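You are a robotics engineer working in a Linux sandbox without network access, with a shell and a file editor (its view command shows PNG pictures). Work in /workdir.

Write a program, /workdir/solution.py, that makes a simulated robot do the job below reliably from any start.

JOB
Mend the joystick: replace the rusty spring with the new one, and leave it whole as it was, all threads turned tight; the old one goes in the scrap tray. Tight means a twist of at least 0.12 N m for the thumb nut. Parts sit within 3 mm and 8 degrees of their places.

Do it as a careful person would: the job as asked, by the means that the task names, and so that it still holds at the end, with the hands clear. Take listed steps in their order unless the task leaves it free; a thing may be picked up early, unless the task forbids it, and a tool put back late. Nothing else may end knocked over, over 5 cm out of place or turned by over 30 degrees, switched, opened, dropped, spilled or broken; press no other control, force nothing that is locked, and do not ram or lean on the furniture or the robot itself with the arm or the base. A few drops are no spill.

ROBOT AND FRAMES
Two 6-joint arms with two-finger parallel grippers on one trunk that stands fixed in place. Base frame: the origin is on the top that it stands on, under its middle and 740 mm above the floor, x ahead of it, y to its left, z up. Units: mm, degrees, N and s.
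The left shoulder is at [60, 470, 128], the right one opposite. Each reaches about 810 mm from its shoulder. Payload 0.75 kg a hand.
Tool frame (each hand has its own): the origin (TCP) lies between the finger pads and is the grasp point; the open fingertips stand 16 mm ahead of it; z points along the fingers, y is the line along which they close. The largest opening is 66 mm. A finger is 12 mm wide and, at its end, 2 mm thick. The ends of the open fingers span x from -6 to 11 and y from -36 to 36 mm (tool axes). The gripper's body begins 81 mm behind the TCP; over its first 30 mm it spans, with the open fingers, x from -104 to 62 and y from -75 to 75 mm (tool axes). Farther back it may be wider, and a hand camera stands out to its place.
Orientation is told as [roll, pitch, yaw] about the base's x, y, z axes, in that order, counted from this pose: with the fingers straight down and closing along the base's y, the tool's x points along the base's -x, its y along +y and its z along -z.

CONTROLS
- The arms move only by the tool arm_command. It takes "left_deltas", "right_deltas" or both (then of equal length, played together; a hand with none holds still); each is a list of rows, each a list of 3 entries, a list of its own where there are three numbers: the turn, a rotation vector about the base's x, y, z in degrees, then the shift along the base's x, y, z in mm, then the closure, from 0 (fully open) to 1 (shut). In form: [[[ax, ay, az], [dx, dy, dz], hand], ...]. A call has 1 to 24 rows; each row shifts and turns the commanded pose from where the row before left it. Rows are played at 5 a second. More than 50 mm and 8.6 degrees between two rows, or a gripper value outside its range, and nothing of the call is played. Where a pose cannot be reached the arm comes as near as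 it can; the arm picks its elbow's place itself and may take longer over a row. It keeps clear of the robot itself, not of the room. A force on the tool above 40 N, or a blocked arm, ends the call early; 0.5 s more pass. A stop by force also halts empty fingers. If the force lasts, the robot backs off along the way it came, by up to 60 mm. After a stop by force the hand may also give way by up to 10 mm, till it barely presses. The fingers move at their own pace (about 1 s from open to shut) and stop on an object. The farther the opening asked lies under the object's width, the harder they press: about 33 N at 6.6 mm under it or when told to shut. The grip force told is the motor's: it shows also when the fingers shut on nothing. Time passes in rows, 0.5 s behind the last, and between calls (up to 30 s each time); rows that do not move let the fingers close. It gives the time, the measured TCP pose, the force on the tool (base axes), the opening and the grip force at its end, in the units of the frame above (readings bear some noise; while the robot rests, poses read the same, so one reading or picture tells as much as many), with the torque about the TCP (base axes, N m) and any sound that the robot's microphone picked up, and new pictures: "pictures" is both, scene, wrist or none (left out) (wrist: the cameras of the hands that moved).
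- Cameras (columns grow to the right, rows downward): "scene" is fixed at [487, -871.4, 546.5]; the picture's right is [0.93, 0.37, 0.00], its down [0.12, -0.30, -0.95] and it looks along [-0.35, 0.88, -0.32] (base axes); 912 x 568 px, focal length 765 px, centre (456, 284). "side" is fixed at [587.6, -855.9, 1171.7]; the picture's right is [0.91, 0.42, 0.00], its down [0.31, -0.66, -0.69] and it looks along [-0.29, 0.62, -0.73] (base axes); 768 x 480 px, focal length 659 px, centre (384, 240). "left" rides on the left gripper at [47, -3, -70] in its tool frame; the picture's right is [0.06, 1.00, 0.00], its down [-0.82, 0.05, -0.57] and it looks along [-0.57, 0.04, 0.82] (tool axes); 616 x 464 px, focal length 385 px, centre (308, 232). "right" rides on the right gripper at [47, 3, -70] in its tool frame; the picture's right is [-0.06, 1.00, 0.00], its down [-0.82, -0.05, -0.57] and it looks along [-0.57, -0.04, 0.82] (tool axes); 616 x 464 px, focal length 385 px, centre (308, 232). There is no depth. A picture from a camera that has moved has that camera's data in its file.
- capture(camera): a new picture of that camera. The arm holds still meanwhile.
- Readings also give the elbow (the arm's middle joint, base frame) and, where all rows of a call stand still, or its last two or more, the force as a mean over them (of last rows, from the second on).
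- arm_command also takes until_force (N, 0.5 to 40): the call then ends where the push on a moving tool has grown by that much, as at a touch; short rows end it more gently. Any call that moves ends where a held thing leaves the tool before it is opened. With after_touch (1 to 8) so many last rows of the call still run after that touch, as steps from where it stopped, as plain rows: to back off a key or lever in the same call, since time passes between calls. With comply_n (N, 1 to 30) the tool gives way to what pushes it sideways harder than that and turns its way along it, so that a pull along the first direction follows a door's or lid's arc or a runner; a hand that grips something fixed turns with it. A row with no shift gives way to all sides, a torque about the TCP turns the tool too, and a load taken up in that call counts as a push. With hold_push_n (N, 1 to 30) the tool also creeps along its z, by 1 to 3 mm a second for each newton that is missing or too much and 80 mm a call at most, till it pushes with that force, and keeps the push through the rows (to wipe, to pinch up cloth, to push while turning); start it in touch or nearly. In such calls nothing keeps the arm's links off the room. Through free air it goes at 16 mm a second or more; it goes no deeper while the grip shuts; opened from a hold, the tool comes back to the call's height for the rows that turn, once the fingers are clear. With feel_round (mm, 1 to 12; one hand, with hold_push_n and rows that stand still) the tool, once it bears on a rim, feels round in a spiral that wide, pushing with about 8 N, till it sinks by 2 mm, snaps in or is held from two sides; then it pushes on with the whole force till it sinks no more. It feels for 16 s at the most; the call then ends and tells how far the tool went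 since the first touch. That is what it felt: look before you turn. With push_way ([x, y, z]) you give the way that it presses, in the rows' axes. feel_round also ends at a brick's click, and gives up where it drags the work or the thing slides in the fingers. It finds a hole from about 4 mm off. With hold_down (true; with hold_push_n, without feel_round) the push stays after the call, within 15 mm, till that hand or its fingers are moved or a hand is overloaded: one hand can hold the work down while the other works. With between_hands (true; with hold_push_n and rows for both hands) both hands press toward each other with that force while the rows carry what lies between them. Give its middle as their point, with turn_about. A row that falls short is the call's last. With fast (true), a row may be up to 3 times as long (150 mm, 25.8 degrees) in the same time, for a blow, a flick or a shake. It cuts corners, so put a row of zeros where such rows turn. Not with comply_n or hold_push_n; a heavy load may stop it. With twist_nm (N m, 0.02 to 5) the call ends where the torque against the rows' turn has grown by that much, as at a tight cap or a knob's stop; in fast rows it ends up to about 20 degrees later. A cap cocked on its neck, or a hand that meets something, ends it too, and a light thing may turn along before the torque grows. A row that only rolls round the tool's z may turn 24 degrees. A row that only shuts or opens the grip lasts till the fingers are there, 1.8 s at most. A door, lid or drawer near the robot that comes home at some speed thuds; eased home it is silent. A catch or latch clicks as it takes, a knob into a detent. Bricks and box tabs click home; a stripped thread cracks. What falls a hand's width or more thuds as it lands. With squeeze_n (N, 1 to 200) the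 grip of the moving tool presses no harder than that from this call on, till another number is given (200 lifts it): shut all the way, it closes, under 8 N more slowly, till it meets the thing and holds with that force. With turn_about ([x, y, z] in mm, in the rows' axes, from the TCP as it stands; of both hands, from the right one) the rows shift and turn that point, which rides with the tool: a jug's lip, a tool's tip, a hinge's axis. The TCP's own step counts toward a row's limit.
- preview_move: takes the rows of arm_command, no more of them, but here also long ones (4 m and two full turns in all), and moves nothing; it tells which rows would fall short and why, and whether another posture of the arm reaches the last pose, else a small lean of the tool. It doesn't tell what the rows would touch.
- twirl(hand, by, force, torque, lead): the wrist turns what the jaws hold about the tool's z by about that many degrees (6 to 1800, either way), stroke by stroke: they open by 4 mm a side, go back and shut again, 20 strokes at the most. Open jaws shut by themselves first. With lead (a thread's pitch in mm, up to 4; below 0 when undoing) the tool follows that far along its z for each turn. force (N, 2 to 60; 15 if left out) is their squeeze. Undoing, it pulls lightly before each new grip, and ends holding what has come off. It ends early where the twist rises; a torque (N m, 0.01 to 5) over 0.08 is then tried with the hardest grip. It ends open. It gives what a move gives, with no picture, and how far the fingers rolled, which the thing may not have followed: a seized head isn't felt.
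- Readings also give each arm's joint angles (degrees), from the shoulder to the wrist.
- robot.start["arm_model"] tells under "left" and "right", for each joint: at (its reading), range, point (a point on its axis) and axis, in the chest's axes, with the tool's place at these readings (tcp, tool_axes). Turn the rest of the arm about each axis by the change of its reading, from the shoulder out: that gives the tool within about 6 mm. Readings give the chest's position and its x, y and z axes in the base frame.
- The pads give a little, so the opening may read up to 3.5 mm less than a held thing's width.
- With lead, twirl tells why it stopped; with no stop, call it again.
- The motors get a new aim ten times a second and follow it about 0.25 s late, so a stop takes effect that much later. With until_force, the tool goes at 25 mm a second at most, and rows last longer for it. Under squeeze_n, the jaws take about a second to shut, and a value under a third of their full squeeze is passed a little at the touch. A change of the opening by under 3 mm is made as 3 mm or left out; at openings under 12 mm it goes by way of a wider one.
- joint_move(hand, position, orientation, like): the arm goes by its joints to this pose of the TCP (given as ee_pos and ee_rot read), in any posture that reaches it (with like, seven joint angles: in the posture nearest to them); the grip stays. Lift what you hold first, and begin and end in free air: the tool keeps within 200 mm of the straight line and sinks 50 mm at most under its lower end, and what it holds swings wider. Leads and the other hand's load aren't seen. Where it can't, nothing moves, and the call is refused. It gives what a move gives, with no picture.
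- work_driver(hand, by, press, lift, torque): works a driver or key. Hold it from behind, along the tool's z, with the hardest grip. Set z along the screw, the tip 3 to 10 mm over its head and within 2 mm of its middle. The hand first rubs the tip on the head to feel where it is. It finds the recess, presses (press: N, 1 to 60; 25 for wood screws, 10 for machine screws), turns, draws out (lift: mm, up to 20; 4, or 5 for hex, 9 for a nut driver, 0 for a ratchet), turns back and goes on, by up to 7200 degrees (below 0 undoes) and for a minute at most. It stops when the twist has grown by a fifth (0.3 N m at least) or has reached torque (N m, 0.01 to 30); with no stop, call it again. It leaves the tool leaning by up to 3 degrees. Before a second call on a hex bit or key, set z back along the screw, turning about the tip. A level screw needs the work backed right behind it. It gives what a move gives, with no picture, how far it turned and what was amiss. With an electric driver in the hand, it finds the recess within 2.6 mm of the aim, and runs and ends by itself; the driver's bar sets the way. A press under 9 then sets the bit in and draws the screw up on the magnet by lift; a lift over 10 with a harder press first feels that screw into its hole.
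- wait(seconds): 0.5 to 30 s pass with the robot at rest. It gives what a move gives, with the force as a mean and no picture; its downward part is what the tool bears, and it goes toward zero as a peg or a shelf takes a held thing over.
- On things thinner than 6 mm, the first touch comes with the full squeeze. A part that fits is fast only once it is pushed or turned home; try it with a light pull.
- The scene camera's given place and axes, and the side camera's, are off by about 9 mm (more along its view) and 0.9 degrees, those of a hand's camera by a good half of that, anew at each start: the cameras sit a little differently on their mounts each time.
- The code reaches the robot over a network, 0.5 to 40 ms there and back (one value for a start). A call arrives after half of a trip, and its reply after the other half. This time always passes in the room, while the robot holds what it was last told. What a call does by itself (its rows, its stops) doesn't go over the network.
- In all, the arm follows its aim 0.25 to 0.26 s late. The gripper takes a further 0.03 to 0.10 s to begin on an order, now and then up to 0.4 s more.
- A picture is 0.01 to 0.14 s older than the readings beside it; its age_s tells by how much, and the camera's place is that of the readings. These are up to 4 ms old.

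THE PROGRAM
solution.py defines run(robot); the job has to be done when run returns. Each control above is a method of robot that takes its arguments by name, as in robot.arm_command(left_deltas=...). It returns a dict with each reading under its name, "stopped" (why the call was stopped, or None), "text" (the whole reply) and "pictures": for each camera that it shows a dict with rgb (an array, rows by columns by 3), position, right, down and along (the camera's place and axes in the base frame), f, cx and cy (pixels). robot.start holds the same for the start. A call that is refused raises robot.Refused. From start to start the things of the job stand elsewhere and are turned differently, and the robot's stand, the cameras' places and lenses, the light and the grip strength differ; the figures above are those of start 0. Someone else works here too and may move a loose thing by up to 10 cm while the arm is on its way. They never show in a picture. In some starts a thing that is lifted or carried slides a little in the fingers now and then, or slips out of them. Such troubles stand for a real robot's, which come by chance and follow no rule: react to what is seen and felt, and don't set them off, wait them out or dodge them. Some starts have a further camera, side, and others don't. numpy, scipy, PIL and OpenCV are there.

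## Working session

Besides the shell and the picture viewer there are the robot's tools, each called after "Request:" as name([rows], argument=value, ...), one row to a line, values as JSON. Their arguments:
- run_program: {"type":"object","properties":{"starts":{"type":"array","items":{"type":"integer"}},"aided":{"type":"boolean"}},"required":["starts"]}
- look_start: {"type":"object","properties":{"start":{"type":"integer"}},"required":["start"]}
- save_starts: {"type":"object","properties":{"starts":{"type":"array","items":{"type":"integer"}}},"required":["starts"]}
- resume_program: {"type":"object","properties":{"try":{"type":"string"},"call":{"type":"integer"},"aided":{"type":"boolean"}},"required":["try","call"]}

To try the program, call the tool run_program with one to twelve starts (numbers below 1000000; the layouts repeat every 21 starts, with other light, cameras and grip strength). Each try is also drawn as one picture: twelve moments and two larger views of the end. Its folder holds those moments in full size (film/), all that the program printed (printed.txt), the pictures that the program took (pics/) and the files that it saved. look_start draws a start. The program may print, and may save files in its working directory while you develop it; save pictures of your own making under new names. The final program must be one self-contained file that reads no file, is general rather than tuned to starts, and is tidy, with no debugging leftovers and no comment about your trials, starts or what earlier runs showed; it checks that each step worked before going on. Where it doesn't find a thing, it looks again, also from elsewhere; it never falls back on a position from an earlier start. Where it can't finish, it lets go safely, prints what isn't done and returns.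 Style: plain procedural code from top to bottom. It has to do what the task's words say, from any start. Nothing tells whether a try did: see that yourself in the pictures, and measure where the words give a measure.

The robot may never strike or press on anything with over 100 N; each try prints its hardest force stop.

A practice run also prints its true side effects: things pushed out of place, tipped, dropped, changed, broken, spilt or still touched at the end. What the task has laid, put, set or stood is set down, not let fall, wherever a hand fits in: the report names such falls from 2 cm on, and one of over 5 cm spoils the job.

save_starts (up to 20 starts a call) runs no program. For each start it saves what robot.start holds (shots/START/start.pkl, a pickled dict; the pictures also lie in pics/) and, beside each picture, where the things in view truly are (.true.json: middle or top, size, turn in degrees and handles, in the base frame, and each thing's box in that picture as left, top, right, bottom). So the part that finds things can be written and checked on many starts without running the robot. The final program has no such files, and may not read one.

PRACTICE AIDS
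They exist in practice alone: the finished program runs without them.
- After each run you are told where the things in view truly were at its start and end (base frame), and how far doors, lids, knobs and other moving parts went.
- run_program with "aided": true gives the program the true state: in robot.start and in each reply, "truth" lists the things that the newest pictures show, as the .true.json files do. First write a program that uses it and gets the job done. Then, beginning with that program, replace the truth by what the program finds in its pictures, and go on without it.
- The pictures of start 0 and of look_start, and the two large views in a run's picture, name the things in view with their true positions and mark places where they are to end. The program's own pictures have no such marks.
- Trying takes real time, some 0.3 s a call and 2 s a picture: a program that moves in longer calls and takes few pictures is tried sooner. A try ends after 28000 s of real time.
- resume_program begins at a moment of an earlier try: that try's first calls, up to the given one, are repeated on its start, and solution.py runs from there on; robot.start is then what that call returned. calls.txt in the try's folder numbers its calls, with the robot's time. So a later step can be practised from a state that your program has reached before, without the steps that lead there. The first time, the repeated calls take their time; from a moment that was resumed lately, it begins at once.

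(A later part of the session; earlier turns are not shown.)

```bash
cd /workdir && cat see.py
```

```text
# ---------------------------------------------------------------- finding things

GAZE = np.array([-0.57, 0.0, 0.82])


def match(view, shape, pose, hidden, spread, reach=0, yaws=(0,)):
    """The pose near the given one at which shape fits the picture best, and how well (0 to 1)."""
    camera = eye(view)
    maps = edge_maps(view, hidden) if reach else None
    fits = []
    for yaw in yaws:
        guess = prior = inv(camera) @ pose @ upright((0, 0, 0), yaw)
        for pixels in [reach] * (reach > 0) + [25] * (reach > 25):
            guess = slide_onto(view, maps, shape, guess, pixels)
        fits.append(track(view, shape, guess, hidden, spread, (14, 10, 7, 5, 3, 2, 2)[2 * (len(yaws) == 1):], prior))
    best, quality = max(fits, key=lambda fit: fit[1])
    DRAW(view, shape, best, hidden)
    return camera @ best, quality


def on_table(pose):
    return upright(pose[:3, 3] * [1, 1, 0], bearing_of(pose))


def colour_logs(view):
    return np.moveaxis(np.log(cv2.GaussianBlur(view.rgb.astype(np.float32), (0, 0), 1.2) + 12), 2, 0)


def blue_mask(view):
    red, green, blue = colour_logs(view)
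    return (blue - red > 0.45) & (green - red > 0.15) & (blue > np.log(60))


def red_mask(view):
    red, green, blue = colour_logs(view)
    return (red - green > 0.4) & (red - blue > 0.4)


def greenness(view):
    red, green, blue = colour_logs(view)
    return green - (red + blue) / 2


def pixels_of(view, points):
    own = carry(inv(eye(view)), points)
    at = np.round(project(view.k, np.where(own[..., 2:] > 20, own, [1e4, 0, 1]))).astype(int)
    inside = (at >= 0).all(-1) & (at < view.image.shape[1::-1]).all(-1)
    return inside, at[inside][:, 1], at[inside][:, 0]


def learn_table(job, arm):
    ring = carry(job.places['joystick'], lathe([(125, 0), (145, 0), (165, 0)]))
    values = [greenness(view)[pixels_of(view, ring)[1:]] for view in job.views if view.arm is arm]
    arm.table_green = np.percentile(np.concatenate(values), 75)


def table_mask(view):
    """Where the picture shows the bare table."""
    bare = ((greenness(view) > view.arm.table_green - 0.05) & (hand_shade(view) == 0)).astype(np.uint8)
    bare = cv2.erode(cv2.morphologyEx(bare, cv2.MORPH_CLOSE, np.ones((3, 3))), np.ones((5, 5)))
    _, labels, stats, _ = cv2.connectedComponentsWithStats(bare)
    return (labels > 0) & (stats[labels, cv2.CC_STAT_AREA] > 6000)


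def patches(view, mask, height):
    """The mask's patches as (area, place), were they lying at that height."""
    mask = cv2.morphologyEx(mask.astype(np.uint8), cv2.MORPH_OPEN, np.ones((3, 3)))
    _, _, stats, middles = cv2.connectedComponentsWithStats(mask)
    camera, found = eye(view), []
    for middle, area in zip(middles[1:], stats[1:, cv2.CC_STAT_AREA]):
        ray = camera[:3, :3] @ np.r_[(middle - view.k[1:]) / view.k[0], 1]
        depth = (height - camera[2, 3]) / min(ray[2], -0.01)
        if 0 < depth < 900:
            found.append((area * (depth / view.k[0]) ** 2 / -ray[2], (camera[:3, 3] + depth * ray) * [1, 1, 0]))
    return found


def best_fit(shape, hints, spread, yaws):
    """Try shape at each hinted (view, place), the most central first; the best fit as (quality, pose)."""
    off_centre = lambda hint: np.linalg.norm(project(hint[0].k, carry(inv(eye(hint[0])), hint[1])) - [308, 150])
    best = (0.0, None)
    for view, place in sorted(hints, key=off_centre)[:12]:
        pose, quality = match(view, shape, upright(place), hand_shade(view), spread, 30, yaws)
        SAY(view.arm, 'hint v%d' % view.number, place, 'q %.2f' % quality, pose[:3, 3], round(bearing_of(pose)))
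        best = max(best, (quality, pose), key=lambda fit: fit[0])
        if quality > 0.85:
            break
    return best


def footprints(job, skip=None):
    blocks = robot_blocks(job) + [block_around(pose, name) for name, pose in job.places.items() if name != skip]
    return [thing for thing in blocks if thing.bottom < 0]


def find_loose(job, views, name):
    """Look for a thing among the patches on the table that no other thing accounts for."""
    part = PARTS[name]
    others = footprints(job, name)
    hints = []
    for view in views:
        mask = red_mask(view) if name == 'tray' else ~table_mask(view)
        hints += [(view, place) for area, place in patches(view, mask, part.top / 2)
                  if 1.5 < area / part.radius ** 2 < 12 + 4 * part.top / part.radius
                  and min(beside(thing, place) for thing in others) > 0]
    yaws = range(0, 360 if name == 'head' else 180, 20) if part.keyed else (0,)
    quality, pose = best_fit(part.shape, hints, [20, 20, 4, 1, 1, 10 if part.keyed else 0.01], yaws)
    if quality > 0.4:
        job.places[name] = on_table(pose)
    return quality > 0.4


def find_joystick(job, views):
    hints = [(view, place) for view in views for area, place in patches(view, blue_mask(view), 212) if area > 700]
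    quality, pose = best_fit(stick_shape(job.stacked), hints, [30, 30, 20, 4, 4, 10], range(0, 360, 15))
    if quality > 0.55:
        job.places['joystick'] = on_table(pose @ frame(150 * UP))
    return quality > 0.55


def orange_key(sightings, yaw):
    """How orange the pictures are where the base's orange key lies if the joystick is turned by yaw."""
    total = 0.0
    for view, pose in sightings:
        red, _, blue = colour_logs(view)
        key = carry(pose @ upright((0, 0, 0), yaw), slab(9, 6, 1, 39.3, 39.3, at=(-16, -56.4)))
        total += np.median(sample(red - blue, project(view.k, key)[None]))
    return total


def calibrate(job):
    """Fit the joints' offsets and the cameras' places so that all sightings of the joystick agree."""
    lift, start, data = frame(200 * UP), job.places['joystick'], []
    shifted = lambda x: nudged(start, np.r_[x[:2], 0, 0, 0, x[2]])
    arms = [arm for arm in job.arms if arm.sightings]
    for arm in arms:
        angles, reads, seen = (np.array(x) for x in zip(*[(v.angles, v.read, pose @ lift) for v, pose in arm.sightings]))
        data.append((arm, angles, inv(chain(arm.model, angles)) @ reads, seen))

    def misses(x):
        out = []
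        for (arm, angles, bias, seen), own in zip(data, x[3:].reshape(-1, 13)):
            offsets, camera, depth_scale = own[:6], nudged(arm.finger_camera, own[6:12]), 1 + own[12] / 100
            expected = inv(chain(arm.model, angles + offsets) @ bias @ camera) @ shifted(x) @ lift
            expected[:, 2, 3] *= depth_scale
            out += [(gap(seen, expected) / [0.7, 0.7, 1.5, 0.25, 0.25, 0.25]).ravel(), offsets / 2,
                    own[6:] / [0.5, 0.5, 0.5, 0.4, 0.4, 0.6, 1.5]]
        return np.concatenate(out)

    fit = least_squares(misses, np.r_[0, 0, 0, np.ravel([np.r_[arm.offsets, np.zeros(7)] for arm in arms])],
                        loss='soft_l1', max_nfev=25)
    job.places['joystick'] = shifted(fit.x)
    for arm, own in zip(arms, fit.x[3:].reshape(-1, 13)):
        arm.offsets, arm.camera = own[:6], nudged(arm.finger_camera, own[6:12])
        arm.pose = true_pose(arm, arm.angles, arm.read, arm.offsets)


def map_clutter(job):
    """Space is empty where a picture sees the bare table through it, and so is all above an empty place."""
    filled = np.ones(GRID.shape[:3], bool)
    for view in job.views:
        index = np.nonzero(filled)
        inside, rows, columns = pixels_of(view, GRID[index])
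        inside[inside] = table_mask(view)[rows, columns]
        filled[tuple(i[inside] for i in index)] = False
    ground = filled[:, :, 0]
    for thing in footprints(job):
        ground = ground & (beside(thing, GRID[:, :, 0]) > 14)
    ground = cv2.morphologyEx(ground.astype(np.uint8), cv2.MORPH_OPEN, np.ones((2, 2))) > 0
    job.clutter = distance_transform_edt(~(filled & ground[:, :, None])) * CELL
```

```bash
cd /workdir && cat task.py
```

```text
# ---------------------------------------------------------------- the survey

STATIONS = np.array([(300, 420, 80), (420, 220, 80), (200, 280, 50), (20, 260, 30), (130, 80, 60), (330, 10, 30)])
SIDES = [(35, 52), (80, 35), (110, 0), (150, -15), (180, -5), (-150, -20), (-35, 52)]


def watching(arm, point, turn, lean, height):
    """The tool's pose at that height from which the camera looks at point."""
    axes = attitude(off_shoulder(arm, point, turn), lean)
    gaze = axes @ GAZE
    return frame(point + gaze * (height - point[2]) / gaze[2], axes)


def look_around(job, shift):
    views = [look(arm) for arm in job.arms for x, y, turn in STATIONS + shift if travel(job, arm, overlook(arm, x, y, turn))]
    job.views += views
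    return views


def measure_arms(job):
    """Look at the joystick from all sides and calibrate the arms by what is seen; tell whether that went well."""
    job.arms = nearest_first(job, 'joystick')
    for arm in job.arms:
        arm.sightings = []
    for arm in job.arms:
        for turn, lean in SIDES:
            if not travel(job, arm, watching(arm, job.places['joystick'][:3, 3] + 140 * UP, turn, lean, 345)):
                continue
            job.views.append(view := look(arm))
            count = len(arm.sightings)
            pose, quality = match(view, stick_shape(job.stacked), job.places['joystick'], finger_shade(view),
                                  [30, 30, 30, 4, 4, 4], 70 if count < 3 else 25, (-6, 0, 6) if count < 2 else (0,))
            SAY(arm, 'sight q %.2f' % quality, gap(pose @ frame(200 * UP), raised(job.places['joystick'], 200)))
            if quality > 0.55:
                arm.sightings.append((view, inv(eye(view)) @ pose))
                if orange_key(job.arms[0].sightings, 180) > orange_key(job.arms[0].sightings, 0) + 0.6:
                    job.places['joystick'] = job.places['joystick'] @ upright((0, 0, 0), 180)
                    for each in job.arms:
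                        each.sightings = [(v, seen @ upright((0, 0, 0), 180)) for v, seen in each.sightings]
                calibrate(job)
    return len(job.arms[0].sightings) >= 5 and len(job.arms[1].sightings) >= 2


def survey(job):
    shifts = [(0, 0, 0), (40, -50, 25), (-40, 40, 45)]
    for shift in shifts:
        views = look_around(job, shift)
        for arm in job.arms:
            quality, arm.finger_camera = max((find_camera(v) for v in job.views if v.arm is arm), key=lambda fit: fit[0])
            arm.camera = arm.finger_camera
            SAY(arm, 'camera q %.2f' % quality, gap(arm.camera, arm.told_camera))
        if find_joystick(job, views) and measure_arms(job):
            break
    else:
        raise Trouble('the joystick was not found')
    for arm in job.arms:
        learn_table(job, arm)
        SAY(arm, 'offsets', arm.offsets, 'cam', gap(arm.camera, arm.finger_camera), 'J', job.places['joystick'][:3, 3], round(bearing_of(job.places['joystick']), 1))
    for name in ('tray', 'new spring'):
        if not (find_loose(job, job.views, name) or any(find_loose(job, look_around(job, s), name) for s in shifts[1:])):
            raise Trouble('the %s was not found' % name)
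    map_clutter(job)


# ---------------------------------------------------------------- looking closely

ENOUGH_POINTS = 120


def likelier(view, shape, pose, hidden, spread, reach):
    """Fit shape where it should be and in a wider search; the first fit counts unless the second is clearly better."""
    near, far = match(view, shape, pose, hidden, np.minimum(spread, [2, 2, 2, 0.5, 0.5, 2])), match(view, shape, pose, hidden, spread, reach)
    DBG.q = [round(float(f[1]), 2) for f in (near, far)]
    return far if far[1] > near[1] + 0.07 else near


def fit_part(job, view, name, pose, spread):
    """Fit a part that is in the hand or on the shaft, which hides some of it."""
    stick, top = job.places['joystick'], pose[2, 3] + PARTS[name].top - 4
    shaft = [slab(9, 9, 0, top, SHOULDER)] * bool(top < SHOULDER) + [lathe([(3, top), (3, STUD)])] * bool(top < STUD)
    threaded = np.linalg.norm((pose - stick)[:2, 3]) < 12
    hidden = shade(view, [carry(inv(eye(view)) @ stick, cloud) for cloud in shaft if threaded], 5, finger_shade(view))
    return likelier(view, PARTS[name].shape, pose, hidden, spread, 24)


def check_hold(job, view):
    """Measure how the held part lies in the fingers, which close along its own x."""
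    arm = view.arm
    pose, quality = fit_part(job, view, arm.load, arm.pose @ arm.held, [0.5, 3, 3, 3, 0.3, 0.3])
    SAY(arm, 'hold', arm.load, DBG.q, gap(inv(arm.pose @ arm.held) @ pose, np.eye(4)))
    if quality > 0.35:
        arm.held = view.held = inv(arm.pose) @ pose


def stick_in_sight(job, view, camera, hidden):
    """How many points of the joystick's outline a camera there would see."""
    return len(contours(view, [carry(inv(camera) @ job.places['joystick'], c) for c in stick_shape(job.stacked)], hidden)[0])


def sight_stick(job, view, level, hidden, rise_spread=1.0):
    """The pose of the stick's point at that level as the picture shows it; None if it is not there."""
    shape = [cloud - level * UP for cloud in stick_shape(job.stacked)]
    guess = raised(job.places['joystick'], level)
    seen = stick_in_sight(job, view, eye(view), hidden)
    if seen < ENOUGH_POINTS:
        SAY(view.arm, 'stick hidden', seen)
        return guess
    pose, quality = likelier(view, shape, guess, hidden, [5, 5, rise_spread, 0.15, 0.15, 3], 24)
    SAY(view.arm, 'stick', seen, DBG.q, gap(pose, guess))
    return pose if quality > 0.5 else None


def resight(job, view, level):
    """Correct the held part's and the joystick's places; tell whether the joystick is about where it was."""
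    if view.load:
        check_hold(job, view)
    pose = sight_stick(job, view, level, hand_shade(view))
    if pose is not None:
        job.places['joystick'] = on_table(pose)
    return pose is not None


def inspect(job, arm, name, height):
    """Measure a part that is on the stick but not counted in its stack yet; its pose in the joystick's frame."""
    view, part = look(arm), PARTS[name]
    pose, quality = fit_part(job, view, name, raised(job.places['joystick'], height), [3, 3, 5, 0.5, 0.5, 3 if part.keyed else 0.01])
    stick = sight_stick(job, view, height, shade(view, [carry(inv(eye(view)) @ pose, part.hull)], 5, finger_shade(view)))
    if stick is None or quality < 0.35:
        SAY(arm, 'inspect', name, 'FAILED q %.2f' % quality)
        return None
    job.places['joystick'] = on_table(stick)
    SAY(arm, 'inspect', name, 'q %.2f' % quality, gap(frame(height * UP) @ inv(stick) @ pose, frame(part.seat * UP)))
    return frame(height * UP) @ inv(stick) @ pose


def spot(job, arm, name):
    """Correct the place of a thing on the table; tell whether it is about where it was."""
    view, part = look(arm), PARTS[name]
    if arm.load:
        check_hold(job, view)
    pose, quality = likelier(view, part.shape, job.places[name], hand_shade(view), [15, 15, 2, 0.5, 0.5, 5 if part.keyed else 0.01], 40)
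    SAY(arm, 'spot', name, DBG.q, gap(pose, job.places[name]))
    if quality > 0.4:
        job.places[name] = on_table(pose)
    return quality > 0.4


def hunt(job, arm, name):
    """Look from several sides for a thing that is not where it was."""
    last = job.places[name]
    for turn, lean in SIDES:
        if not travel(job, arm, watching(arm, last[:3, 3] + PARTS[name].top * UP, turn, lean, 345)):
            continue
        view = look(arm)
        if name == 'joystick':
            pose, quality = match(view, stick_shape(job.stacked), last, hand_shade(view), [30, 30, 3, 1, 1, 10], 130,
                                  range(-45, 46, 15))
            if quality > 0.55:
                job.places[name] = on_table(pose)
                return
        elif find_loose(job, [view], name):
            SAY(arm, 'hunted', name, gap(job.places[name], last))
            return
    raise Trouble('the %s is not to be found' % name)


# ---------------------------------------------------------------- taking and leaving

def close_on(job, arm, name, place, hold):
    """Come down round a part at place and close on it; tell whether it is between the fingers."""
    settle(arm, raised(place @ hold, 8), pace=8)
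    miss = settle(arm, place @ hold, 1.0, 5, pace=4)
    width = jaws(arm, 0)
    SAY(arm, 'closed on', name, 'width', width, 'miss', miss, 'F', arm.force)
    if not -5 < width - PARTS[name].width < 3:
        release(arm, name)
        return False
    if not PARTS[name].keyed:
        place = upright(place[:3, 3], bearing_of(arm.pose) - 90)
    arm.load, arm.held = name, inv(arm.pose) @ place
    arm.held[1, 3] = 0
    job.places.pop(name, None)
    return True


def release(arm, name, rise=26):
    arm.load = None
    jaws(arm, opening(name))
    settle(arm, raised(arm.pose, rise), 2.5, 3, pace=7)
    command(arm, [np.zeros(6)])


def pick(job, arm, name, holds):
    """Take a part from the table; tell whether there was a grasp for it."""
    for _ in range(5):
        choices, place = table_grasps(job, arm, name, holds), job.places[name]
        if not choices:
            return False
        jaws(arm, opening(name))
        hold = come_over(job, arm, place, choices, 50)
        if not spot(job, arm, name):
            hunt(job, arm, name)
        elif np.linalg.norm(gap(job.places[name], place)) < 12 and close_on(job, arm, name, job.places[name], hold):
            move(arm, raised(arm.pose, 25), pace=6, rest=2)
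            check_hold(job, look(arm))
            return True
    raise Trouble('the %s could not be picked up' % name)


def set_down(job, arm, place):
    name, tool = arm.load, place @ inv(arm.held)
    settle(arm, raised(tool, 4), 1.5, 3, pace=9)
    move(arm, raised(tool, -1.5), pace=2.5)
    SAY(arm, 'set down', name, gap(arm.pose @ arm.held, place), 'F', arm.force)
    job.places[name] = upright(np.r_[(arm.pose @ arm.held)[:2, 3], place[2, 3]], bearing_of(place))
    release(arm, name, 50)


def park(job, arm, hold=None):
    """Stand the held part on the table where the hand has room to take it again by hold."""
    name = arm.load
    spots = plan_parking(job, arm, name, inv(arm.held) if hold is None else hold)
    place = come_over(job, arm, np.eye(4), [place @ inv(arm.held) for place in spots], 40) @ arm.held
    check_hold(job, look(arm))
    set_down(job, arm, place)
    if not spot(job, arm, name):
        hunt(job, arm, name)


def scrap(job, arm):
    """Stand the held part in the tray."""
    name = arm.load
    places = [upright((x, y, 4), yaw) for x in (0, -18, 18) for y in (0, -12, 12) for yaw in range(0, 360, 15)]
    for _ in range(4):
        tray, holds = job.places['tray'], [place @ inv(arm.held) for place in places]
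        holds = ranked(job, arm, name, tray, holds, 70, [], [0.1 * np.linalg.norm(place[:2, 3]) for place in places])
        hold = come_over(job, arm, tray, holds, 70)
        if not spot(job, arm, 'tray'):
            hunt(job, arm, 'tray')
        elif np.linalg.norm(gap(job.places['tray'], tray)) < 12:
            set_down(job, arm, job.places['tray'] @ hold @ arm.held)
            return
    raise Trouble('the tray could not be reached')


# ---------------------------------------------------------------- work on the stick

def clear_view(job, arm):
    """A picture of the joystick from here, or from a little aside if the held part hides it."""
    view = look(arm)
    in_sight = lambda tool: stick_in_sight(job, view, tool @ arm.camera, hand_shade(view))
    if in_sight(arm.pose) < 1.3 * ENOUGH_POINTS:
        asides = [frame(rot((bearing_of(arm.pose) + turn) * UP) @ [far, 0, 0]) @ arm.pose for turn in range(0, 360, 45) for far in (35, 60)]
        asides = [tool for tool in asides if room(job, arm, line(arm.pose, tool, 12), loaded_balls(arm)).min() > 10]
        if asides:
            move(arm, max(asides, key=in_sight), pace=15, rest=2)
            view = look(arm)
    return view


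def come_over_stick(job, arm, name, holds=None):
    """Bring the hand over the stud as if it held the part there, and return the hold it has there."""
    for _ in range(4):
        before = job.places['joystick']
        hold = come_over(job, arm, seat_of(job, name), stick_grasps(job, arm, name, holds), ABOVE_STUD - PARTS[name].seat)
        if not resight(job, clear_view(job, arm), STUD):
            hunt(job, arm, 'joystick')
        elif np.linalg.norm(gap(job.places['joystick'], before)) < 12:
            move(arm, raised(job.places['joystick'], ABOVE_STUD - 5) @ hold, pace=15)
            return hold
    raise Trouble('the joystick could not be reached')


def grip_on_stick(job, arm, name):
    for _ in range(3):
        jaws(arm, opening(name))
        hold = come_over_stick(job, arm, name)
        settle(arm, raised(seat_of(job, name) @ hold, 24), 2.0, 2, pace=15)
        if resight(job, look(arm), PARTS[name].seat) and close_on(job, arm, name, seat_of(job, name), hold):
            job.stacked.remove(name)
            return
        move(arm, raised(job.places['joystick'], ABOVE_STUD) @ hold, pace=12)
    raise Trouble('the %s could not be gripped' % name)


def held_height(arm):
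    return (arm.pose @ arm.held)[2, 3]


def draw_up(arm, height):
    """Draw the held part straight up the shaft till its underside is at that height."""
    start, low = arm.pose, held_height(arm)
    for _ in range(25):
        if held_height(arm) > height - 1.5:
            return
        miss = move(arm, raised(start, min(held_height(arm) + 25, height) - low), pace=4)
        SAY(arm, '  up', round(held_height(arm), 1), miss, 'F', arm.force)
    raise Trouble('the %s does not come off' % arm.load)


def comes_free(job, arm):
    """Lift the held part a little; tell whether the joystick stayed on the table, else set it back."""
    aim, low = arm.aim, held_height(arm)
    for _ in range(20):
        if held_height(arm) < low + 7 and not arm.reply['stopped']:
            move(arm, raised(arm.pose, 3), pace=1.5)
            SAY(arm, '  pull', round(held_height(arm) - low, 1), 'lead', gap(arm.aim, arm.read)[:3], 'F', arm.force)
    command(arm, [np.zeros(6)])
    view = look(arm)
    check_hold(job, view)
    stick = sight_stick(job, view, low, hand_shade(view), 6)
    if held_height(arm) > low + 4 and (stick is None or stick[2, 3] - low < (held_height(arm) - low) / 2):
        return True
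    retreat(arm, aim)
    return False


def wrist_left(arm, way):
    """How far the wrist can still roll, anticlockwise (way 1) or clockwise (-1)."""
    return 160 + way * np.sign(arm.model['axis'][0][2]) * arm.angles[5]


def grip_nut(job, arm, way, height):
    """Wind the open hand back and close it on the nut; the nut's height as seen."""
    roll(arm, -way * wrist_left(arm, -way), fast=True)
    command(arm, [np.zeros(6)])
    for _ in range(3):
        seen = inspect(job, arm, 'nut', height)
        if seen is not None:
            height = float(np.clip(seen[2, 3], PARTS['nut'].seat, THREAD_START))
            tool = frame(job.places['joystick'][:3, 3] + (244.5 - 0.6 * (THREAD_START - height)) * UP, attitude(bearing_of(arm.pose)))
            miss = settle(arm, tool, 0.9, 6, pace=4)
            width = jaws(arm, 0)
            SAY(arm, 'nut grip', 'miss', miss, 'width', width, 'z', round(arm.pose[2, 3], 1))
            if abs(width - PARTS['nut'].width) < 3.5:
                return height
            jaws(arm, opening('nut'))
        move(arm, raised(arm.pose, 10), rest=2)
    raise Trouble('the nut could not be gripped')


def unscrew(job, arm):
    jaws(arm, opening('nut'))
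    hold = come_over_stick(job, arm, 'nut')
    settle(arm, raised(seat_of(job, 'nut') @ hold, 5), pace=8)
    job.stacked.remove('nut')
    height = PARTS['nut'].seat
    for stroke in range(16):
        height = grip_nut(job, arm, 1, height)
        roll(arm, wrist_left(arm, 1), 0.9 * (height < THREAD_START), fast=True)
        SAY(arm, 'stroke', stroke, 'width', arm.width, 'T', arm.reply[arm.hand + '_ft_torque'], 'F', arm.force)
        if stroke >= 7 and stroke % 2:
            arm.load = 'nut'
            arm.held = inv(arm.pose) @ upright(np.r_[arm.pose[:2, 3], height], bearing_of(arm.pose) - 90)
            if comes_free(job, arm):
                return
            arm.load = None
        jaws(arm, opening('nut'))
    raise Trouble('the nut does not come off')


def take_off(job, arm, name):
    if name == 'nut':
        unscrew(job, arm)
    else:
        grip_on_stick(job, arm, name)
        if not comes_free(job, arm):
            release(arm, name)
            job.stacked.append(name)
            raise Trouble('the %s is stuck' % name)
    draw_up(arm, STUD + 12)
    move(arm, raised(arm.pose, ABOVE_STUD - held_height(arm)), pace=8)


def lower(job, arm, goal, end):
    """Slide the held part down the shaft till its underside is at end, trying round about where it catches."""
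    catches = [] if PARTS[arm.load] is SPRING else [STUD, SHOULDER]
    probes = [(rot(turn * UP) @ [far, 0, 0], twist) for far, step in ((0, 180), (0.9, 60), (1.8, 45), (2.8, 40))
              for turn, twist in zip(range(0, 360, step), [0, 2.5, -2.5] * 3)]
    failures = 0
    while held_height(arm) > end + 0.5:
        now, aim = held_height(arm), arm.aim
        shift, twist = probes[failures]
        target = max([end - 1, now - 14] + [catch + 3 if now > catch + 5 else catch - 4.5 for catch in catches if now > catch - 3])
        if target - 3 in catches:
            settle(arm, goal(target, shift, twist), 0.9, 3, pace=5)
        elif move(arm, goal(target, shift, twist), pace=3)[2] < -1.5 and target > end:
            move(arm, goal(target, shift, twist), pace=3)
        astray = gap(arm.pose, goal(target))
        SAY(arm, '  down', round(target, 1), astray, 'F', arm.force)
        if astray[2] > (2.0 if target > end else 3.8):
            caught, failures = held_height(arm), failures + 1
            retreat(arm, aim)
            if failures == len(probes):
                raise Trouble('the %s does not go down the shaft' % arm.load)
            command(arm, [np.zeros(6)])
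            (resight(job, look(arm), caught) if failures == 1 else check_hold(job, look(arm)))
            settle(arm, goal(max(held_height(arm), caught + 1.5), *probes[failures]), 0.7, 3, pace=3)
        elif target < end:
            break
        elif catches and target < STUD and target - 3 not in catches:
            off = astray[:3] * [1, 1, 0] - shift
            give = shift + off * max(1 - 1.2 / np.linalg.norm(off), 0)
            job.places['joystick'], failures = frame(give) @ job.places['joystick'], 0


def press_cap(arm, goal):
    """Push ever harder till the cap snaps home."""
    aim, force = arm.aim, arm.force[2]
    for _ in range(16):
        move(arm, goal(held_height(arm) - 2), pace=1)
        SAY(arm, '  press', gap(arm.pose @ arm.held, goal(238) @ arm.held), 'F', arm.force)
        if 'snap' in arm.reply['text'] or arm.reply['stopped'] or arm.force[2] - force > 32:
            break
    retreat(arm, frame(aim[:3, 3] - [0, 0, 3], aim[:3, :3]))


def put_on(job, arm):
    """Thread the held part onto the stick and leave it at its seat."""
    name = arm.load
    part = PARTS[name]
    end = {'nut': THREAD_START, 'cap': part.seat + 4}.get(name, part.seat)
    yaws = (0,) if part.keyed else range(0, 360, 10)
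    before = inv(arm.held)
    turn = come_over_stick(job, arm, name, [upright((0, 0, 0), yaw) @ before for yaw in yaws]) @ inv(before)

    def goal(height, shift=np.zeros(3), twist=0.0):
        return frame(shift) @ job.places['joystick'] @ upright(height * UP, twist) @ turn @ inv(arm.held)

    move(arm, goal(STUD + 7), pace=8, rest=2)
    resight(job, look(arm), STUD)
    for attempt in range(5):
        if part is SPRING:
            lower(job, arm, goal, end + 7)
            move(arm, goal(end + 5), pace=3, rest=2)
            resight(job, look(arm), end)
            settle(arm, goal(end + 2), 0.6, 6, pace=3)
        lower(job, arm, goal, end)
        if name == 'cap':
            press_cap(arm, goal)
        hold = turn @ inv(arm.held)
        release(arm, name)
        seen = inspect(job, arm, name, end)
        tolerance = 1.2 + 0.3 * attempt if part is SPRING else 2.5
        if seen is None or name == 'nut' or (np.hypot(*seen[:2, 3]) < tolerance and seen[2, 3] < part.seat + 2.5):
            job.stacked.append(name)
            return
        place = job.places['joystick'] @ upright([*seen[:2, 3], part.seat if part is SPRING else seen[2, 3]])
        if not close_on(job, arm, name, place, hold):
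            break
    raise Trouble('the %s does not go onto its seat' % name)


def tighten(job, arm):
    job.stacked.remove('nut')
    settle(arm, raised(arm.pose, -24), pace=8)
    height, stops = THREAD_START, 0
    for stroke in range(16):
        height = grip_nut(job, arm, -1, height)
        before = arm.angles[5]
        reply = roll(arm, -(40 if stops else wrist_left(arm, -1)), -0.9 * (not stops), 4 if stops else 14, twist_nm=0.16)
        SAY(arm, 'stroke', stroke, 'turned', round(arm.angles[5] - before), 'width', arm.width, 'T', arm.reply[arm.hand + '_ft_torque'], 'F', arm.force)
        stops = stops + 1 if 'torque' in (reply['stopped'] or '') else 0
        jaws(arm, opening('nut'))
        if stops >= 2 and height < PARTS['nut'].seat + 2:
            job.stacked.append('nut')
            release(arm, 'nut')
            return
    raise Trouble('the nut does not tighten')


# ---------------------------------------------------------------- the job

def suited_holds(job, arm, name):
    """The holds that serve both where the part stands now and on the stick."""
    holds = stick_grasps(job, arm, name)
    return holds and table_grasps(job, arm, name, holds if PARTS[name].keyed else None)


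def make_room(job, name):
    """Move a part that stands too cramped for its proper hold to an open place."""
    if any(suited_holds(job, arm, name) for arm in job.arms):
        return
    for arm in job.arms:
        if pick(job, arm, name, grasps(name, 0) + grasps(name, 20)):
            return park(job, arm, grasp(name, 90))
    raise Trouble('there is no room to grip the %s' % name)


def fetch(job, name):
    """Pick a part up with a hold that suits the stick too, and return the arm that has it."""
    for _ in range(3):
        make_room(job, name)
        for arm in nearest_first(job, name) if name == 'new spring' else job.arms:
            holds = stick_grasps(job, arm, name)
            if holds and pick(job, arm, name, holds if PARTS[name].keyed else None):
                return arm
    raise Trouble('the %s could not be fetched' % name)


def remove(job, name):
    if name == 'old spring':
        arm = nearest_first(job, 'tray')[0]
    else:
        arm = job.arms[0]
    take_off(job, arm, name)
    (scrap if name == 'old spring' else park)(job, arm)


def install(job, name):
    arm = fetch(job, name)
    put_on(job, arm)
    if name == 'nut':
        tighten(job, arm)
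    move(arm, raised(arm.pose, ABOVE_STUD - PARTS[name].seat - 26), pace=12)
```

```bash
cd /workdir && cat lg.sh; ls runs/ | tail -8; ls runs/031_start5 | head -30; tail -40 runs/031_start5/log.txt | cut -c1-250
```

```text
#!/bin/sh
# lg.sh run from-pattern [n]
sed -n "/$2/,\$p" runs/$1/log.txt | grep -v "CHECKPOINT" | sed 's/ t[0-9]*\]/]/; s/  */ /g; s/\[ /[/g; s/ \]/]/g; s/-0\. /0 /g; s/\. / /g' | cut -c1-150 | head -${3:-60}
030_start0
030_start1
030_start3
030_start5
031_start0
031_start1
031_start3
031_start5
calls.txt
film
film.png
log.pkl
log.txt
o003_014.png
o004_000.png
o008_013.png
o012_001.png
o013_002.png
o014_003.png
o014_017.png
o015_004.png
o016_005.png
o017_006.png
o017_016.png
o018_007.png
o019_008.png
o019_015.png
o020_009.png
o021_010.png
o022_011.png
o023_012.png
o024_018.png
o024_019.png
o025_020.png
o025_021.png
o026_022.png
o026_023.png
o026_024.png
[l c465 v63 t594] hold cup [0.63, 0.63] [ 0.1 -0.   0.5  0.1  0.1  0. ]
[l c465 v63 t594] stick 383 [0.78, 0.79] [ 0.1  0.3 -0.8 -0.1  0.2 -0.1]
[l c466 v63 t596]   up 112.3 [-0.1 -0.1  0.4 -0.2 -0.  -0.3] F [-0.5  0.9 -5.5]
[l c467 v63 t598]   up 137.1 [-0.2 -0.1  0.2  0.   0.1 -0.2] F [-0.3  2.2 -6.6]
[l c468 v63 t600]   up 164.1 [-0.3  0.  -1.9  0.3  0.1 -0.3] F [ 0.2  0.9 -5.4]
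[l c469 v63 t602]   up 190.5 [-0.8 -0.3 -1.4  0.1  0.3  0. ] F [-0.1  1.  -6.4]
[l c470 v63 t604]   up 214.6 [-0.6 -0.1  0.9 -0.1 -0.2 -0.3] F [ 0.   2.1 -6.1]
[l c471 v63 t606]   up 243.1 [ 0.8  2.1 -3.5  0.1  0.1  0. ] F [ 0.  -0.9 -4. ]
[l c472 v63 t608]   up 260.6 [ 0.6  0.5 -1.6  0.5  0.1  0.4] F [-1.  -1.5 -4.5]
[l c480 v64 t620] hold cup [0.89, 0.89] [-0.  -0.1 -0.5 -0.4  0.1  0. ]
[l c483 v64 t624] set down cup [ 0.   0.3 -0.8  0.1 -0.1 -0. ] F [ 0.5 -1.5  4.7]
[l c487 v65 t628] spot cup [0.93, 0.93] [-0.  -0.2 -0.2  0.1  0.1 -0. ]
[l c487 v65 t628] ===== remove old spring
CHECKPOINT remove_oldspring call 487
[l c488 v65 t628] no route to [300. 420. 370.] 118 room [38.7 76.3]
[l c488 v65 t628] no route to [260. 420. 370.] 116 room [38.7 76.5]
[l c488 v65 t628] no route to [340. 420. 370.] 120 room [38.7 76.3]
Traceback (most recent call last):
  File "solution.py", line 1503, in run
    step(job, name)
    ~~~~^^^^^^^^^^^
  File "solution.py", line 1432, in remove
    take_off(job, arm, name)
    ~~~~~~~~^^^^^^^^^^^^^^^^
  File "solution.py", line 1292, in take_off
    grip_on_stick(job, arm, name)
    ~~~~~~~~~~~~~^^^^^^^^^^^^^^^^
  File "solution.py", line 1203, in grip_on_stick
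    hold = come_over_stick(job, arm, name)
  File "solution.py", line 1191, in come_over_stick
    hold = come_over(job, arm, seat_of(job, name), stick_grasps(job, arm, name, holds), ABOVE_STUD - PARTS[name].seat)
  File "solution.py", line 665, in come_over
    if travel(job, arm, raised(place @ hold, height), height):
       ~~~~~~^^^^^^^^^^^^^^^^^^^^^^^^^^^^^^^^^^^^^^^^^^^^^^^^
  File "solution.py", line 650, in travel
    go_home(job, other)
    ~~~~~~~^^^^^^^^^^^^
  File "solution.py", line 637, in go_home
    raise Trouble('the %s arm has no clear way back' % arm.hand)
<run_path>.Trouble: the left arm has no clear way back
```

```bash
cd /workdir && for s in 1 0 3; do echo "== $s"; sed -n '/===== install nut/,$p' runs/031_start$s/log.txt | grep -v "down\|spot\| stick \|inspect" | cut -c1-200; done
```

```text
== 1
[l c787 v106 t1022] ===== install nut
CHECKPOINT install_nut call 787
[l c798 v107 t1037] closed on nut width 19.7 miss [ 0.2 -0.2 -0.2  0.1 -0.3 -0.1] F [-1.2  1.5  2.5]
[l c800 v108 t1039] hold nut [0.88, 0.86] [ 0.3  0.8  1.  -0.1  0.1 -0. ]
[l c805 v109 t1045] hold nut [0.91, 0.89] [ 0.1 -0.4  0.6  0.   0.   0. ]
[l c808 v110 t1047] hold nut [0.82, 0.85] [-0.  -0.1  0.1  0.   0.   0. ]
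[l c823 v112 t1064] nut grip miss [ 0.1  0.  -0.4  0.3  0.1 -0.2] width 19.7 z 244.8
[l c824 v112 t1069] stroke 0 turned -318 width 19.7 T [0.01, -0.07, 0.09] F [-0.8  3.3  0.3]
[l c832 v113 t1079] nut grip miss [-0.  -0.2 -0.6  0.2 -0.   0. ] width 19.5 z 245.2
[l c833 v113 t1085] stroke 1 turned -318 width 19.5 T [-0.06, 0.06, 0.12] F [ 1.3 -2.1  4.5]
[l c844 v114 t1098] nut grip miss [ 1.1 -0.2  1.3 -0.2 -0.4  0. ] width 19.7 z 243.2
[l c845 v114 t1104] stroke 2 turned -319 width 19.7 T [0.13, -0.19, 0.08] F [-2.  -2.4  4.8]
[l c854 v115 t1115] nut grip miss [ 0.3  0.2  0.9  0.  -0.2  0. ] width 19.6 z 242.6
[l c855 v115 t1122] stroke 3 turned -319 width 19.5 T [-0.13, -0.05, 0.11] F [-0.2 -4.5  0. ]
[l c863 v116 t1132] nut grip miss [-0.3 -0.1 -0.2  0.1 -0.2 -0.1] width 19.5 z 243.5
[l c864 v116 t1138] stroke 4 turned -318 width 19.5 T [-0.02, -0.11, 0.12] F [-0.6  2.9 -0.6]
[l c872 v117 t1148] nut grip miss [ 0.1 -0.6 -0.4 -0.   0.1 -0. ] width 19.7 z 243.2
[l c873 v117 t1155] stroke 5 turned -318 width 19.7 T [-0.22, -0.03, 0.12] F [-0.4  4.6  0.5]
[l c881 v118 t1165] nut grip miss [-0.   0.4 -0.3  0.  -0.1 -0.2] width 19.5 z 243.1
[l c882 v118 t1170] !! stopped in row 20 (left hand): the torque grew by the amount asked; the commanded pose is now the me [] [141.7 102.  242.6] [-1.3  2.5 -0.3]
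[l c882 v118 t1170] stroke 6 turned -259 width 19.7 T [0.1, -0.08, -0.22] F [-1.3  2.5 -0.3]
[l c889 v119 t1178] nut grip miss [ 0.2 -0.2  0.5 -0.1 -0.2 -0.3] width 19.7 z 241.8
[l c890 v119 t1181] !! stopped in row 5 (left hand): the torque grew by the amount asked; the commanded pose is now the mea [] [144.2 104.2 241.5] [ 0.2 -1.2  1.2]
[l c890 v119 t1181] stroke 7 turned -15 width 19.5 T [-0.05, -0.1, -0.24] F [ 0.2 -1.2  1.2]
[l c900 v120 t1190] nut grip miss [ 0.5  0.2 -0.9  0.2 -0.1 -0. ] width 19.7 z 242.9
[l c901 v120 t1193] !! stopped in row 6 (left hand): the torque grew by the amount asked; the commanded pose is now the mea [] [144.1 104.7 243.1] [ 0.5 -1.   0.9]
[l c901 v120 t1193] stroke 8 turned -17 width 19.5 T [-0.02, -0.11, -0.25] F [ 0.5 -1.   0.9]
[l c906 v120 t1198] ===== install cap
CHECKPOINT install_cap call 906
[l c923 v121 t1219] closed on cap width 16.9 miss [ 1.   1.   1.   0.2 -0.2  0.2] F [-4.2  4.2  0. ]
[l c925 v122 t1221] hold cap [1.0, 1.0] [ 0.3 -0.2  0.1  0.   0.  -0. ]
[l c930 v123 t1227] hold cap [1.0, 1.0] [ 0.  -0.1  0.   0.   0.   0. ]
[l c933 v124 t1230] hold cap [1.0, 0.68] [-0.  -0.3  0.3  0.  -0.   0. ]
[l c935 v124 t1233]   press [-0.3 -0.   1.9 -0.  -0.1  0. ] F [  2.3 -10.8   4.7]
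[l c936 v124 t1234]   press [-0.4  0.   0.9 -0.2 -0.2  0. ] F [ 1.6 -8.1  4.7]
[l c937 v124 t1235]   press [-0.4  0.1  0.8 -0.4  0.1  0. ] F [ 1.1 -7.7  8.7]
[l c938 v124 t1236]   press [-0.5  0.3  0.8 -0.5  0.   0. ] F [ 0.3 -3.2  5.8]
[l c939 v124 t1237]   press [-0.5  0.4  0.7 -0.5  0.   0. ] F [-1.1  4.   0.9]
[l c940 v124 t1238]   press [-0.3  0.2  0.7 -0.1 -0.1 -0.2] F [-2.   5.8  1.8]
[l c941 v124 t1240]   press [-0.2  0.   0.6 -0.2 -0.  -0.2] F [-0.1 -4.7 15.3]
[l c942 v124 t1241]   press [ 0.1 -0.2  0.6 -0.4 -0.1  0.2] F [ 0.  -1.4 14.4]
[l c943 v124 t1242] !!  ['heard: snap'] [144.4  97.8 256. ] [-1.1 -3.8 17.6]
[l c943 v124 t1242]   press [-0.1 -0.3 -0.6 -0.3  0.1 -0.2] F [-1.1 -3.8 17.6]
== 0
[l c870 v112 t1165] ===== install nut
CHECKPOINT install_nut call 870
[l c888 v113 t1189] closed on nut width 19.8 miss [ 1.7 -1.6  0.7 -0.5 -0.5 -0.1] F [0.5 0.8 0.2]
[l c890 v114 t1191] hold nut [0.89, 0.91] [-0.9 -0.4 -0.8  0.  -0.1 -0. ]
[l c896 v115 t1201] hold nut [0.83, 0.77] [ 0.2  0.2  0.   0.1 -0.  -0. ]
[l c899 v116 t1204] hold nut [0.77, 0.78] [-0.   0.1 -0.1  0.1 -0.  -0. ]
[l c914 v118 t1220] nut grip miss [-0.3 -0.5  1.  -0.4  0.1  0. ] width 19.5 z 243.2
[l c915 v118 t1225] stroke 0 turned -320 width 19.5 T [-0.2, 0.03, 0.04] F [ 1.3 -3.6  5.6]
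[l c926 v119 t1238] nut grip miss [ 0.6  0.2  0.4  0.1 -0.2 -0.2] width 19.8 z 244.7
[l c927 v119 t1245] stroke 1 turned -318 width 19.8 T [0.2, -0.07, 0.16] F [ 0.8 -4.3  2. ]
[l c938 v120 t1258] nut grip miss [ 0.6 -1.1 -0.  -0.3 -0.2  0.3] width 19.8 z 244.1
[l c939 v120 t1263] stroke 2 turned -318 width 19.5 T [0.06, -0.01, 0.1] F [ 0.  -6.6  4.5]
[l c947 v121 t1273] nut grip miss [ 0.3  0.1  0.1 -0.1  0.   0. ] width 19.5 z 243.4
[l c948 v121 t1278] stroke 3 turned -319 width 19.5 T [0.32, 0.06, 0.12] F [-0.2 -5.4  5.5]
[l c957 v122 t1289] nut grip miss [ 0.5  0.4 -0.6  0.2 -0.   0.2] width 19.8 z 243.8
[l c958 v122 t1295] stroke 4 turned -319 width 19.8 T [0.06, 0.12, 0.09] F [ 0.9 -6.   8.6]
[l c968 v123 t1307] nut grip miss [ 0.   0.1 -0.1  0.2 -0.1  0.1] width 19.5 z 242.4
[l c969 v123 t1313] stroke 5 turned -318 width 19.5 T [0.21, -0.02, 0.14] F [-0.7 -4.1  4.8]
[l c978 v124 t1323] nut grip miss [ 0.  -0.  -0.5 -0.   0.   0.2] width 19.8 z 243.2
[l c979 v124 t1329] !! stopped in row 19 (left hand): the torque grew by the amount asked; the commanded pose is now the me [] [149.7 100.7 242.6] [0.  1.  0.2]
[l c979 v124 t1329] stroke 6 turned -243 width 19.5 T [-0.22, 0.02, -0.23] F [0.  1.  0.2]
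[l c986 v125 t1338] nut grip miss [-0.4 -0.3 -0.   0.4  0.1 -0.3] width 19.5 z 241.9
[l c987 v125 t1339] !! stopped in row 3 (left hand): the torque grew by the amount asked; the commanded pose is now the mea [] [150.4 102.8 242. ] [ 0.9 -1.2  1.8]
[l c987 v125 t1339] stroke 7 turned -4 width 19.5 T [0.23, 0.02, -0.19] F [ 0.9 -1.2  1.8]
[l c992 v125 t1344] ===== install cap
CHECKPOINT install_cap call 992
[l c1004 v126 t1363] closed on cap width 16.8 miss [-0.5 -0.5  1.   0.  -0.1 -0.1] F [0.5 0.2 2.8]
[l c1006 v127 t1365] hold cap [0.46, 1.0] [-1.   0.  -3.1  1.5 -0.   0. ]
[l c1007 v127 t1365] preview left hand would fall short: row 15 (row 15: joint 5 at its end (1 is at the shoulder); short by 10.0 mm and 2.0 degrees; another posture of the arm reaches the last pose)
[l c1008 v127 t1365] preview left hand would fall short: row 14 (row 14: joint 5 at its end (1 is at the shoulder); short by 10.0 mm and 2.0 degrees; another posture of the arm reaches the last pose)
[l c1009 v127 t1365] preview left hand would fall short: row 15 (row 15: joint 5 at its end (1 is at the shoulder); short by 9.0 mm and 1.0 degrees; another posture of the arm reaches the last pose)
[l c1010 v127 t1365] preview left hand would fall short: row 17 (row 17: joint 5 at its end (1 is at the shoulder); short by 12.0 mm and 3.0 degrees; another posture of the arm reaches the last pose)
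[l c1011 v127 t1365] preview left hand would fall short: row 15 (row 15: joint 5 at its end (1 is at the shoulder); short by 9.0 mm and 1.0 degrees; another posture of the arm reaches the last pose)
[l c1012 v127 t1365] preview left hand would fall short: row 18 (row 18: joint 5 at its end (1 is at the shoulder); short by 9.0 mm and 2.0 degrees; another posture of the arm reaches the last pose)
[l c1017 v128 t1373] hold cap [1.0, 1.0] [-0.1  0.1 -0.2  0.   0.   0. ]
[l c1020 v129 t1376] hold cap [0.97, 0.97] [-0.   0.  -0.1  0.   0.   0. ]
[l c1024 v129 t1380]   press [ 0.3  0.3  1.6 -0.1 -0.2 -0.1] F [ 1.8 -3.4  4.2]
[l c1025 v129 t1381]   press [ 0.4 -0.3 -1.3 -0.2 -0.1  0.2] F [ 1.5 -4.3  3.9]
[l c1026 v129 t1382]   press [ 0.1 -0.2 -2.2 -0.   0.1  0. ] F [ 1.7 -8.   9.4]
[l c1027 v129 t1384]   press [ 0.3 -0.  -2.3 -0.7 -0.1  0. ] F [  2.9 -10.2  10.7]
[l c1028 v129 t1385]   press [ 0.4  0.1 -2.2 -0.4 -0.1  0.1] F [-0.2  4.   0.3]
[l c1029 v129 t1386]   press [ 0.4  0.1 -2.2 -0.3 -0.   0.3] F [0.4 2.  5.4]
[l c1030 v129 t1387]   press [ 0.4  0.2 -2.3 -0.2 -0.4 -0.1] F [ 2.4 -0.7 10.1]
[l c1031 v129 t1388] !!  ['heard: snap'] [152.6  99.1 255.6] [ 1.1 -0.5 10.1]
[l c1031 v129 t1388]   press [ 0.7 -0.5 -3.2 -0.  -0.4 -0.1] F [ 1.1 -0.5 10.1]
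== 3
[l c849 v112 t1088] ===== install nut
CHECKPOINT install_nut call 849
[l c860 v113 t1101] closed on nut width 20.0 miss [ 0.3 -0.3  1.2  0.1  0.1  0.3] F [ 3.  -2.8 -0.5]
[l c862 v114 t1103] hold nut [0.97, 0.97] [ 0.7  0.7 -0.   0.   0.1  0. ]
[l c867 v115 t1108] hold nut [0.93, 0.94] [ 0.1 -0.3  0.5  0.  -0.  -0. ]
[l c870 v116 t1111] hold nut [0.85, 0.85] [ 0.1 -0.2  0.3  0.   0.   0. ]
[l c890 v118 t1132] nut grip miss [ 0.2 -0.3  0.1 -0.3 -0.   0.1] width 19.6 z 244.2
[l c891 v118 t1138] stroke 0 turned -319 width 19.6 T [-0.07, -0.04, 0.1] F [-1.1 -1.7  0. ]
[l c898 v119 t1147] nut grip miss [ 0.   0.3 -0.  -0.  -0.1 -0.6] width 20.0 z 246.1
[l c899 v119 t1153] stroke 1 turned -319 width 20.0 T [0.26, 0.11, 0.12] F [-0.3 -7.1  4.1]
[l c905 v120 t1161] nut grip miss [ 0.2 -0.4 -0.5  0.2 -0.1 -0. ] width 19.6 z 245.2
[l c906 v120 t1167] stroke 2 turned -319 width 19.6 T [0.2, -0.22, 0.12] F [-2.3 -1.4  3.1]
[l c912 v121 t1175] nut grip miss [ 0.1 -0.6 -0.6  0.2 -0.  -0.1] width 19.6 z 244.1
[l c913 v121 t1181] stroke 3 turned -318 width 19.6 T [0.09, 0.12, 0.14] F [-0.5 -7.3  3.6]
[l c920 v122 t1190] nut grip miss [-0.8  0.2 -0.1 -0.2 -0.  -0.3] width 19.6 z 243.6
[l c921 v122 t1196] stroke 4 turned -319 width 19.6 T [0.05, -0.11, 0.15] F [-1.5  0.9  0.2]
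[l c928 v123 t1205] nut grip miss [ 0.5 -0.4 -0.3  0.   0.  -0.4] width 19.2 z 242.5
[l c929 v123 t1210] stroke 5 turned -320 width 19.2 T [0.32, 0.02, 0.11] F [-1.1 -3.4  8.7]
[l c937 v124 t1221] nut grip miss [-0.2 -0.8 -0.2 -0.   0.  -0.1] width 20.0 z 242.1
[l c938 v124 t1226] !! stopped in row 21 (left hand): the torque grew by the amount asked; the commanded pose is now the me [] [102.6 153.2 241.4] [ 1.9 -1.1  0.2]
[l c938 v124 t1226] stroke 6 turned -272 width 19.2 T [-0.01, 0.08, -0.25] F [ 1.9 -1.1  0.2]
[l c946 v125 t1236] nut grip miss [ 0.1 -0.7 -0.2  0.2 -0.  -0.3] width 19.6 z 242.1
[l c947 v125 t1236] !! stopped in row 3 (left hand): the torque grew by the amount asked; the commanded pose is now the mea [] [100.3 154.  242.1] [ 0.1 -1.2  0.4]
[l c947 v125 t1236] stroke 7 turned -2 width 19.6 T [-0.07, 0.01, -0.23] F [ 0.1 -1.2  0.4]
[l c952 v125 t1242] ===== install cap
CHECKPOINT install_cap call 952
[l c965 v126 t1260] closed on cap width 16.8 miss [-0.1 -0.7  0.9 -0.2 -0.3  0. ] F [-1.7  3.3 -0.3]
[l c967 v127 t1262] hold cap [1.0, 1.0] [ 0.7  0.3 -2.   0.   0.  -0. ]
[l c972 v128 t1267] hold cap [0.97, 0.97] [ 0.1 -0.1  0.   0.   0.  -0. ]
[l c975 v129 t1270] hold cap [0.88, 0.35] [-0.  -0.5  0.6  0.   0.  -0. ]
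[l c977 v129 t1273]   press [-0.5 -0.2  1.9 -0.1 -0.   0. ] F [ 1.7 -9.   4.4]
[l c978 v129 t1274]   press [ 0.1 -0.1 -0.6  0.  -0.   0.1] F [ 2.3 -9.   3.8]
[l c979 v129 t1275]   press [ 0.2 -0.1 -0.7 -0.2 -0.   0.1] F [ 2.  -7.5  6.3]
[l c980 v129 t1276]   press [ 0.1 -0.3 -0.8 -0.8 -0.1  0.1] F [ 2.5 -5.3 10.9]
[l c981 v129 t1277]   press [ 0.  -0.1 -0.8 -0.2 -0.   0.1] F [1.1 5.  1.7]
[l c982 v129 t1278]   press [-0.1 -0.5 -1.  -0.5 -0.1  0.1] F [ 0.4  0.3 11. ]
[l c983 v129 t1280] !!  ['heard: snap'] [100.6 151.2 256. ] [ 1.9 -5.  13.5]
[l c983 v129 t1280]   press [ 0.4 -0.5 -1.9 -0.5 -0.2  0.1] F [ 1.9 -5.  13.5]
```

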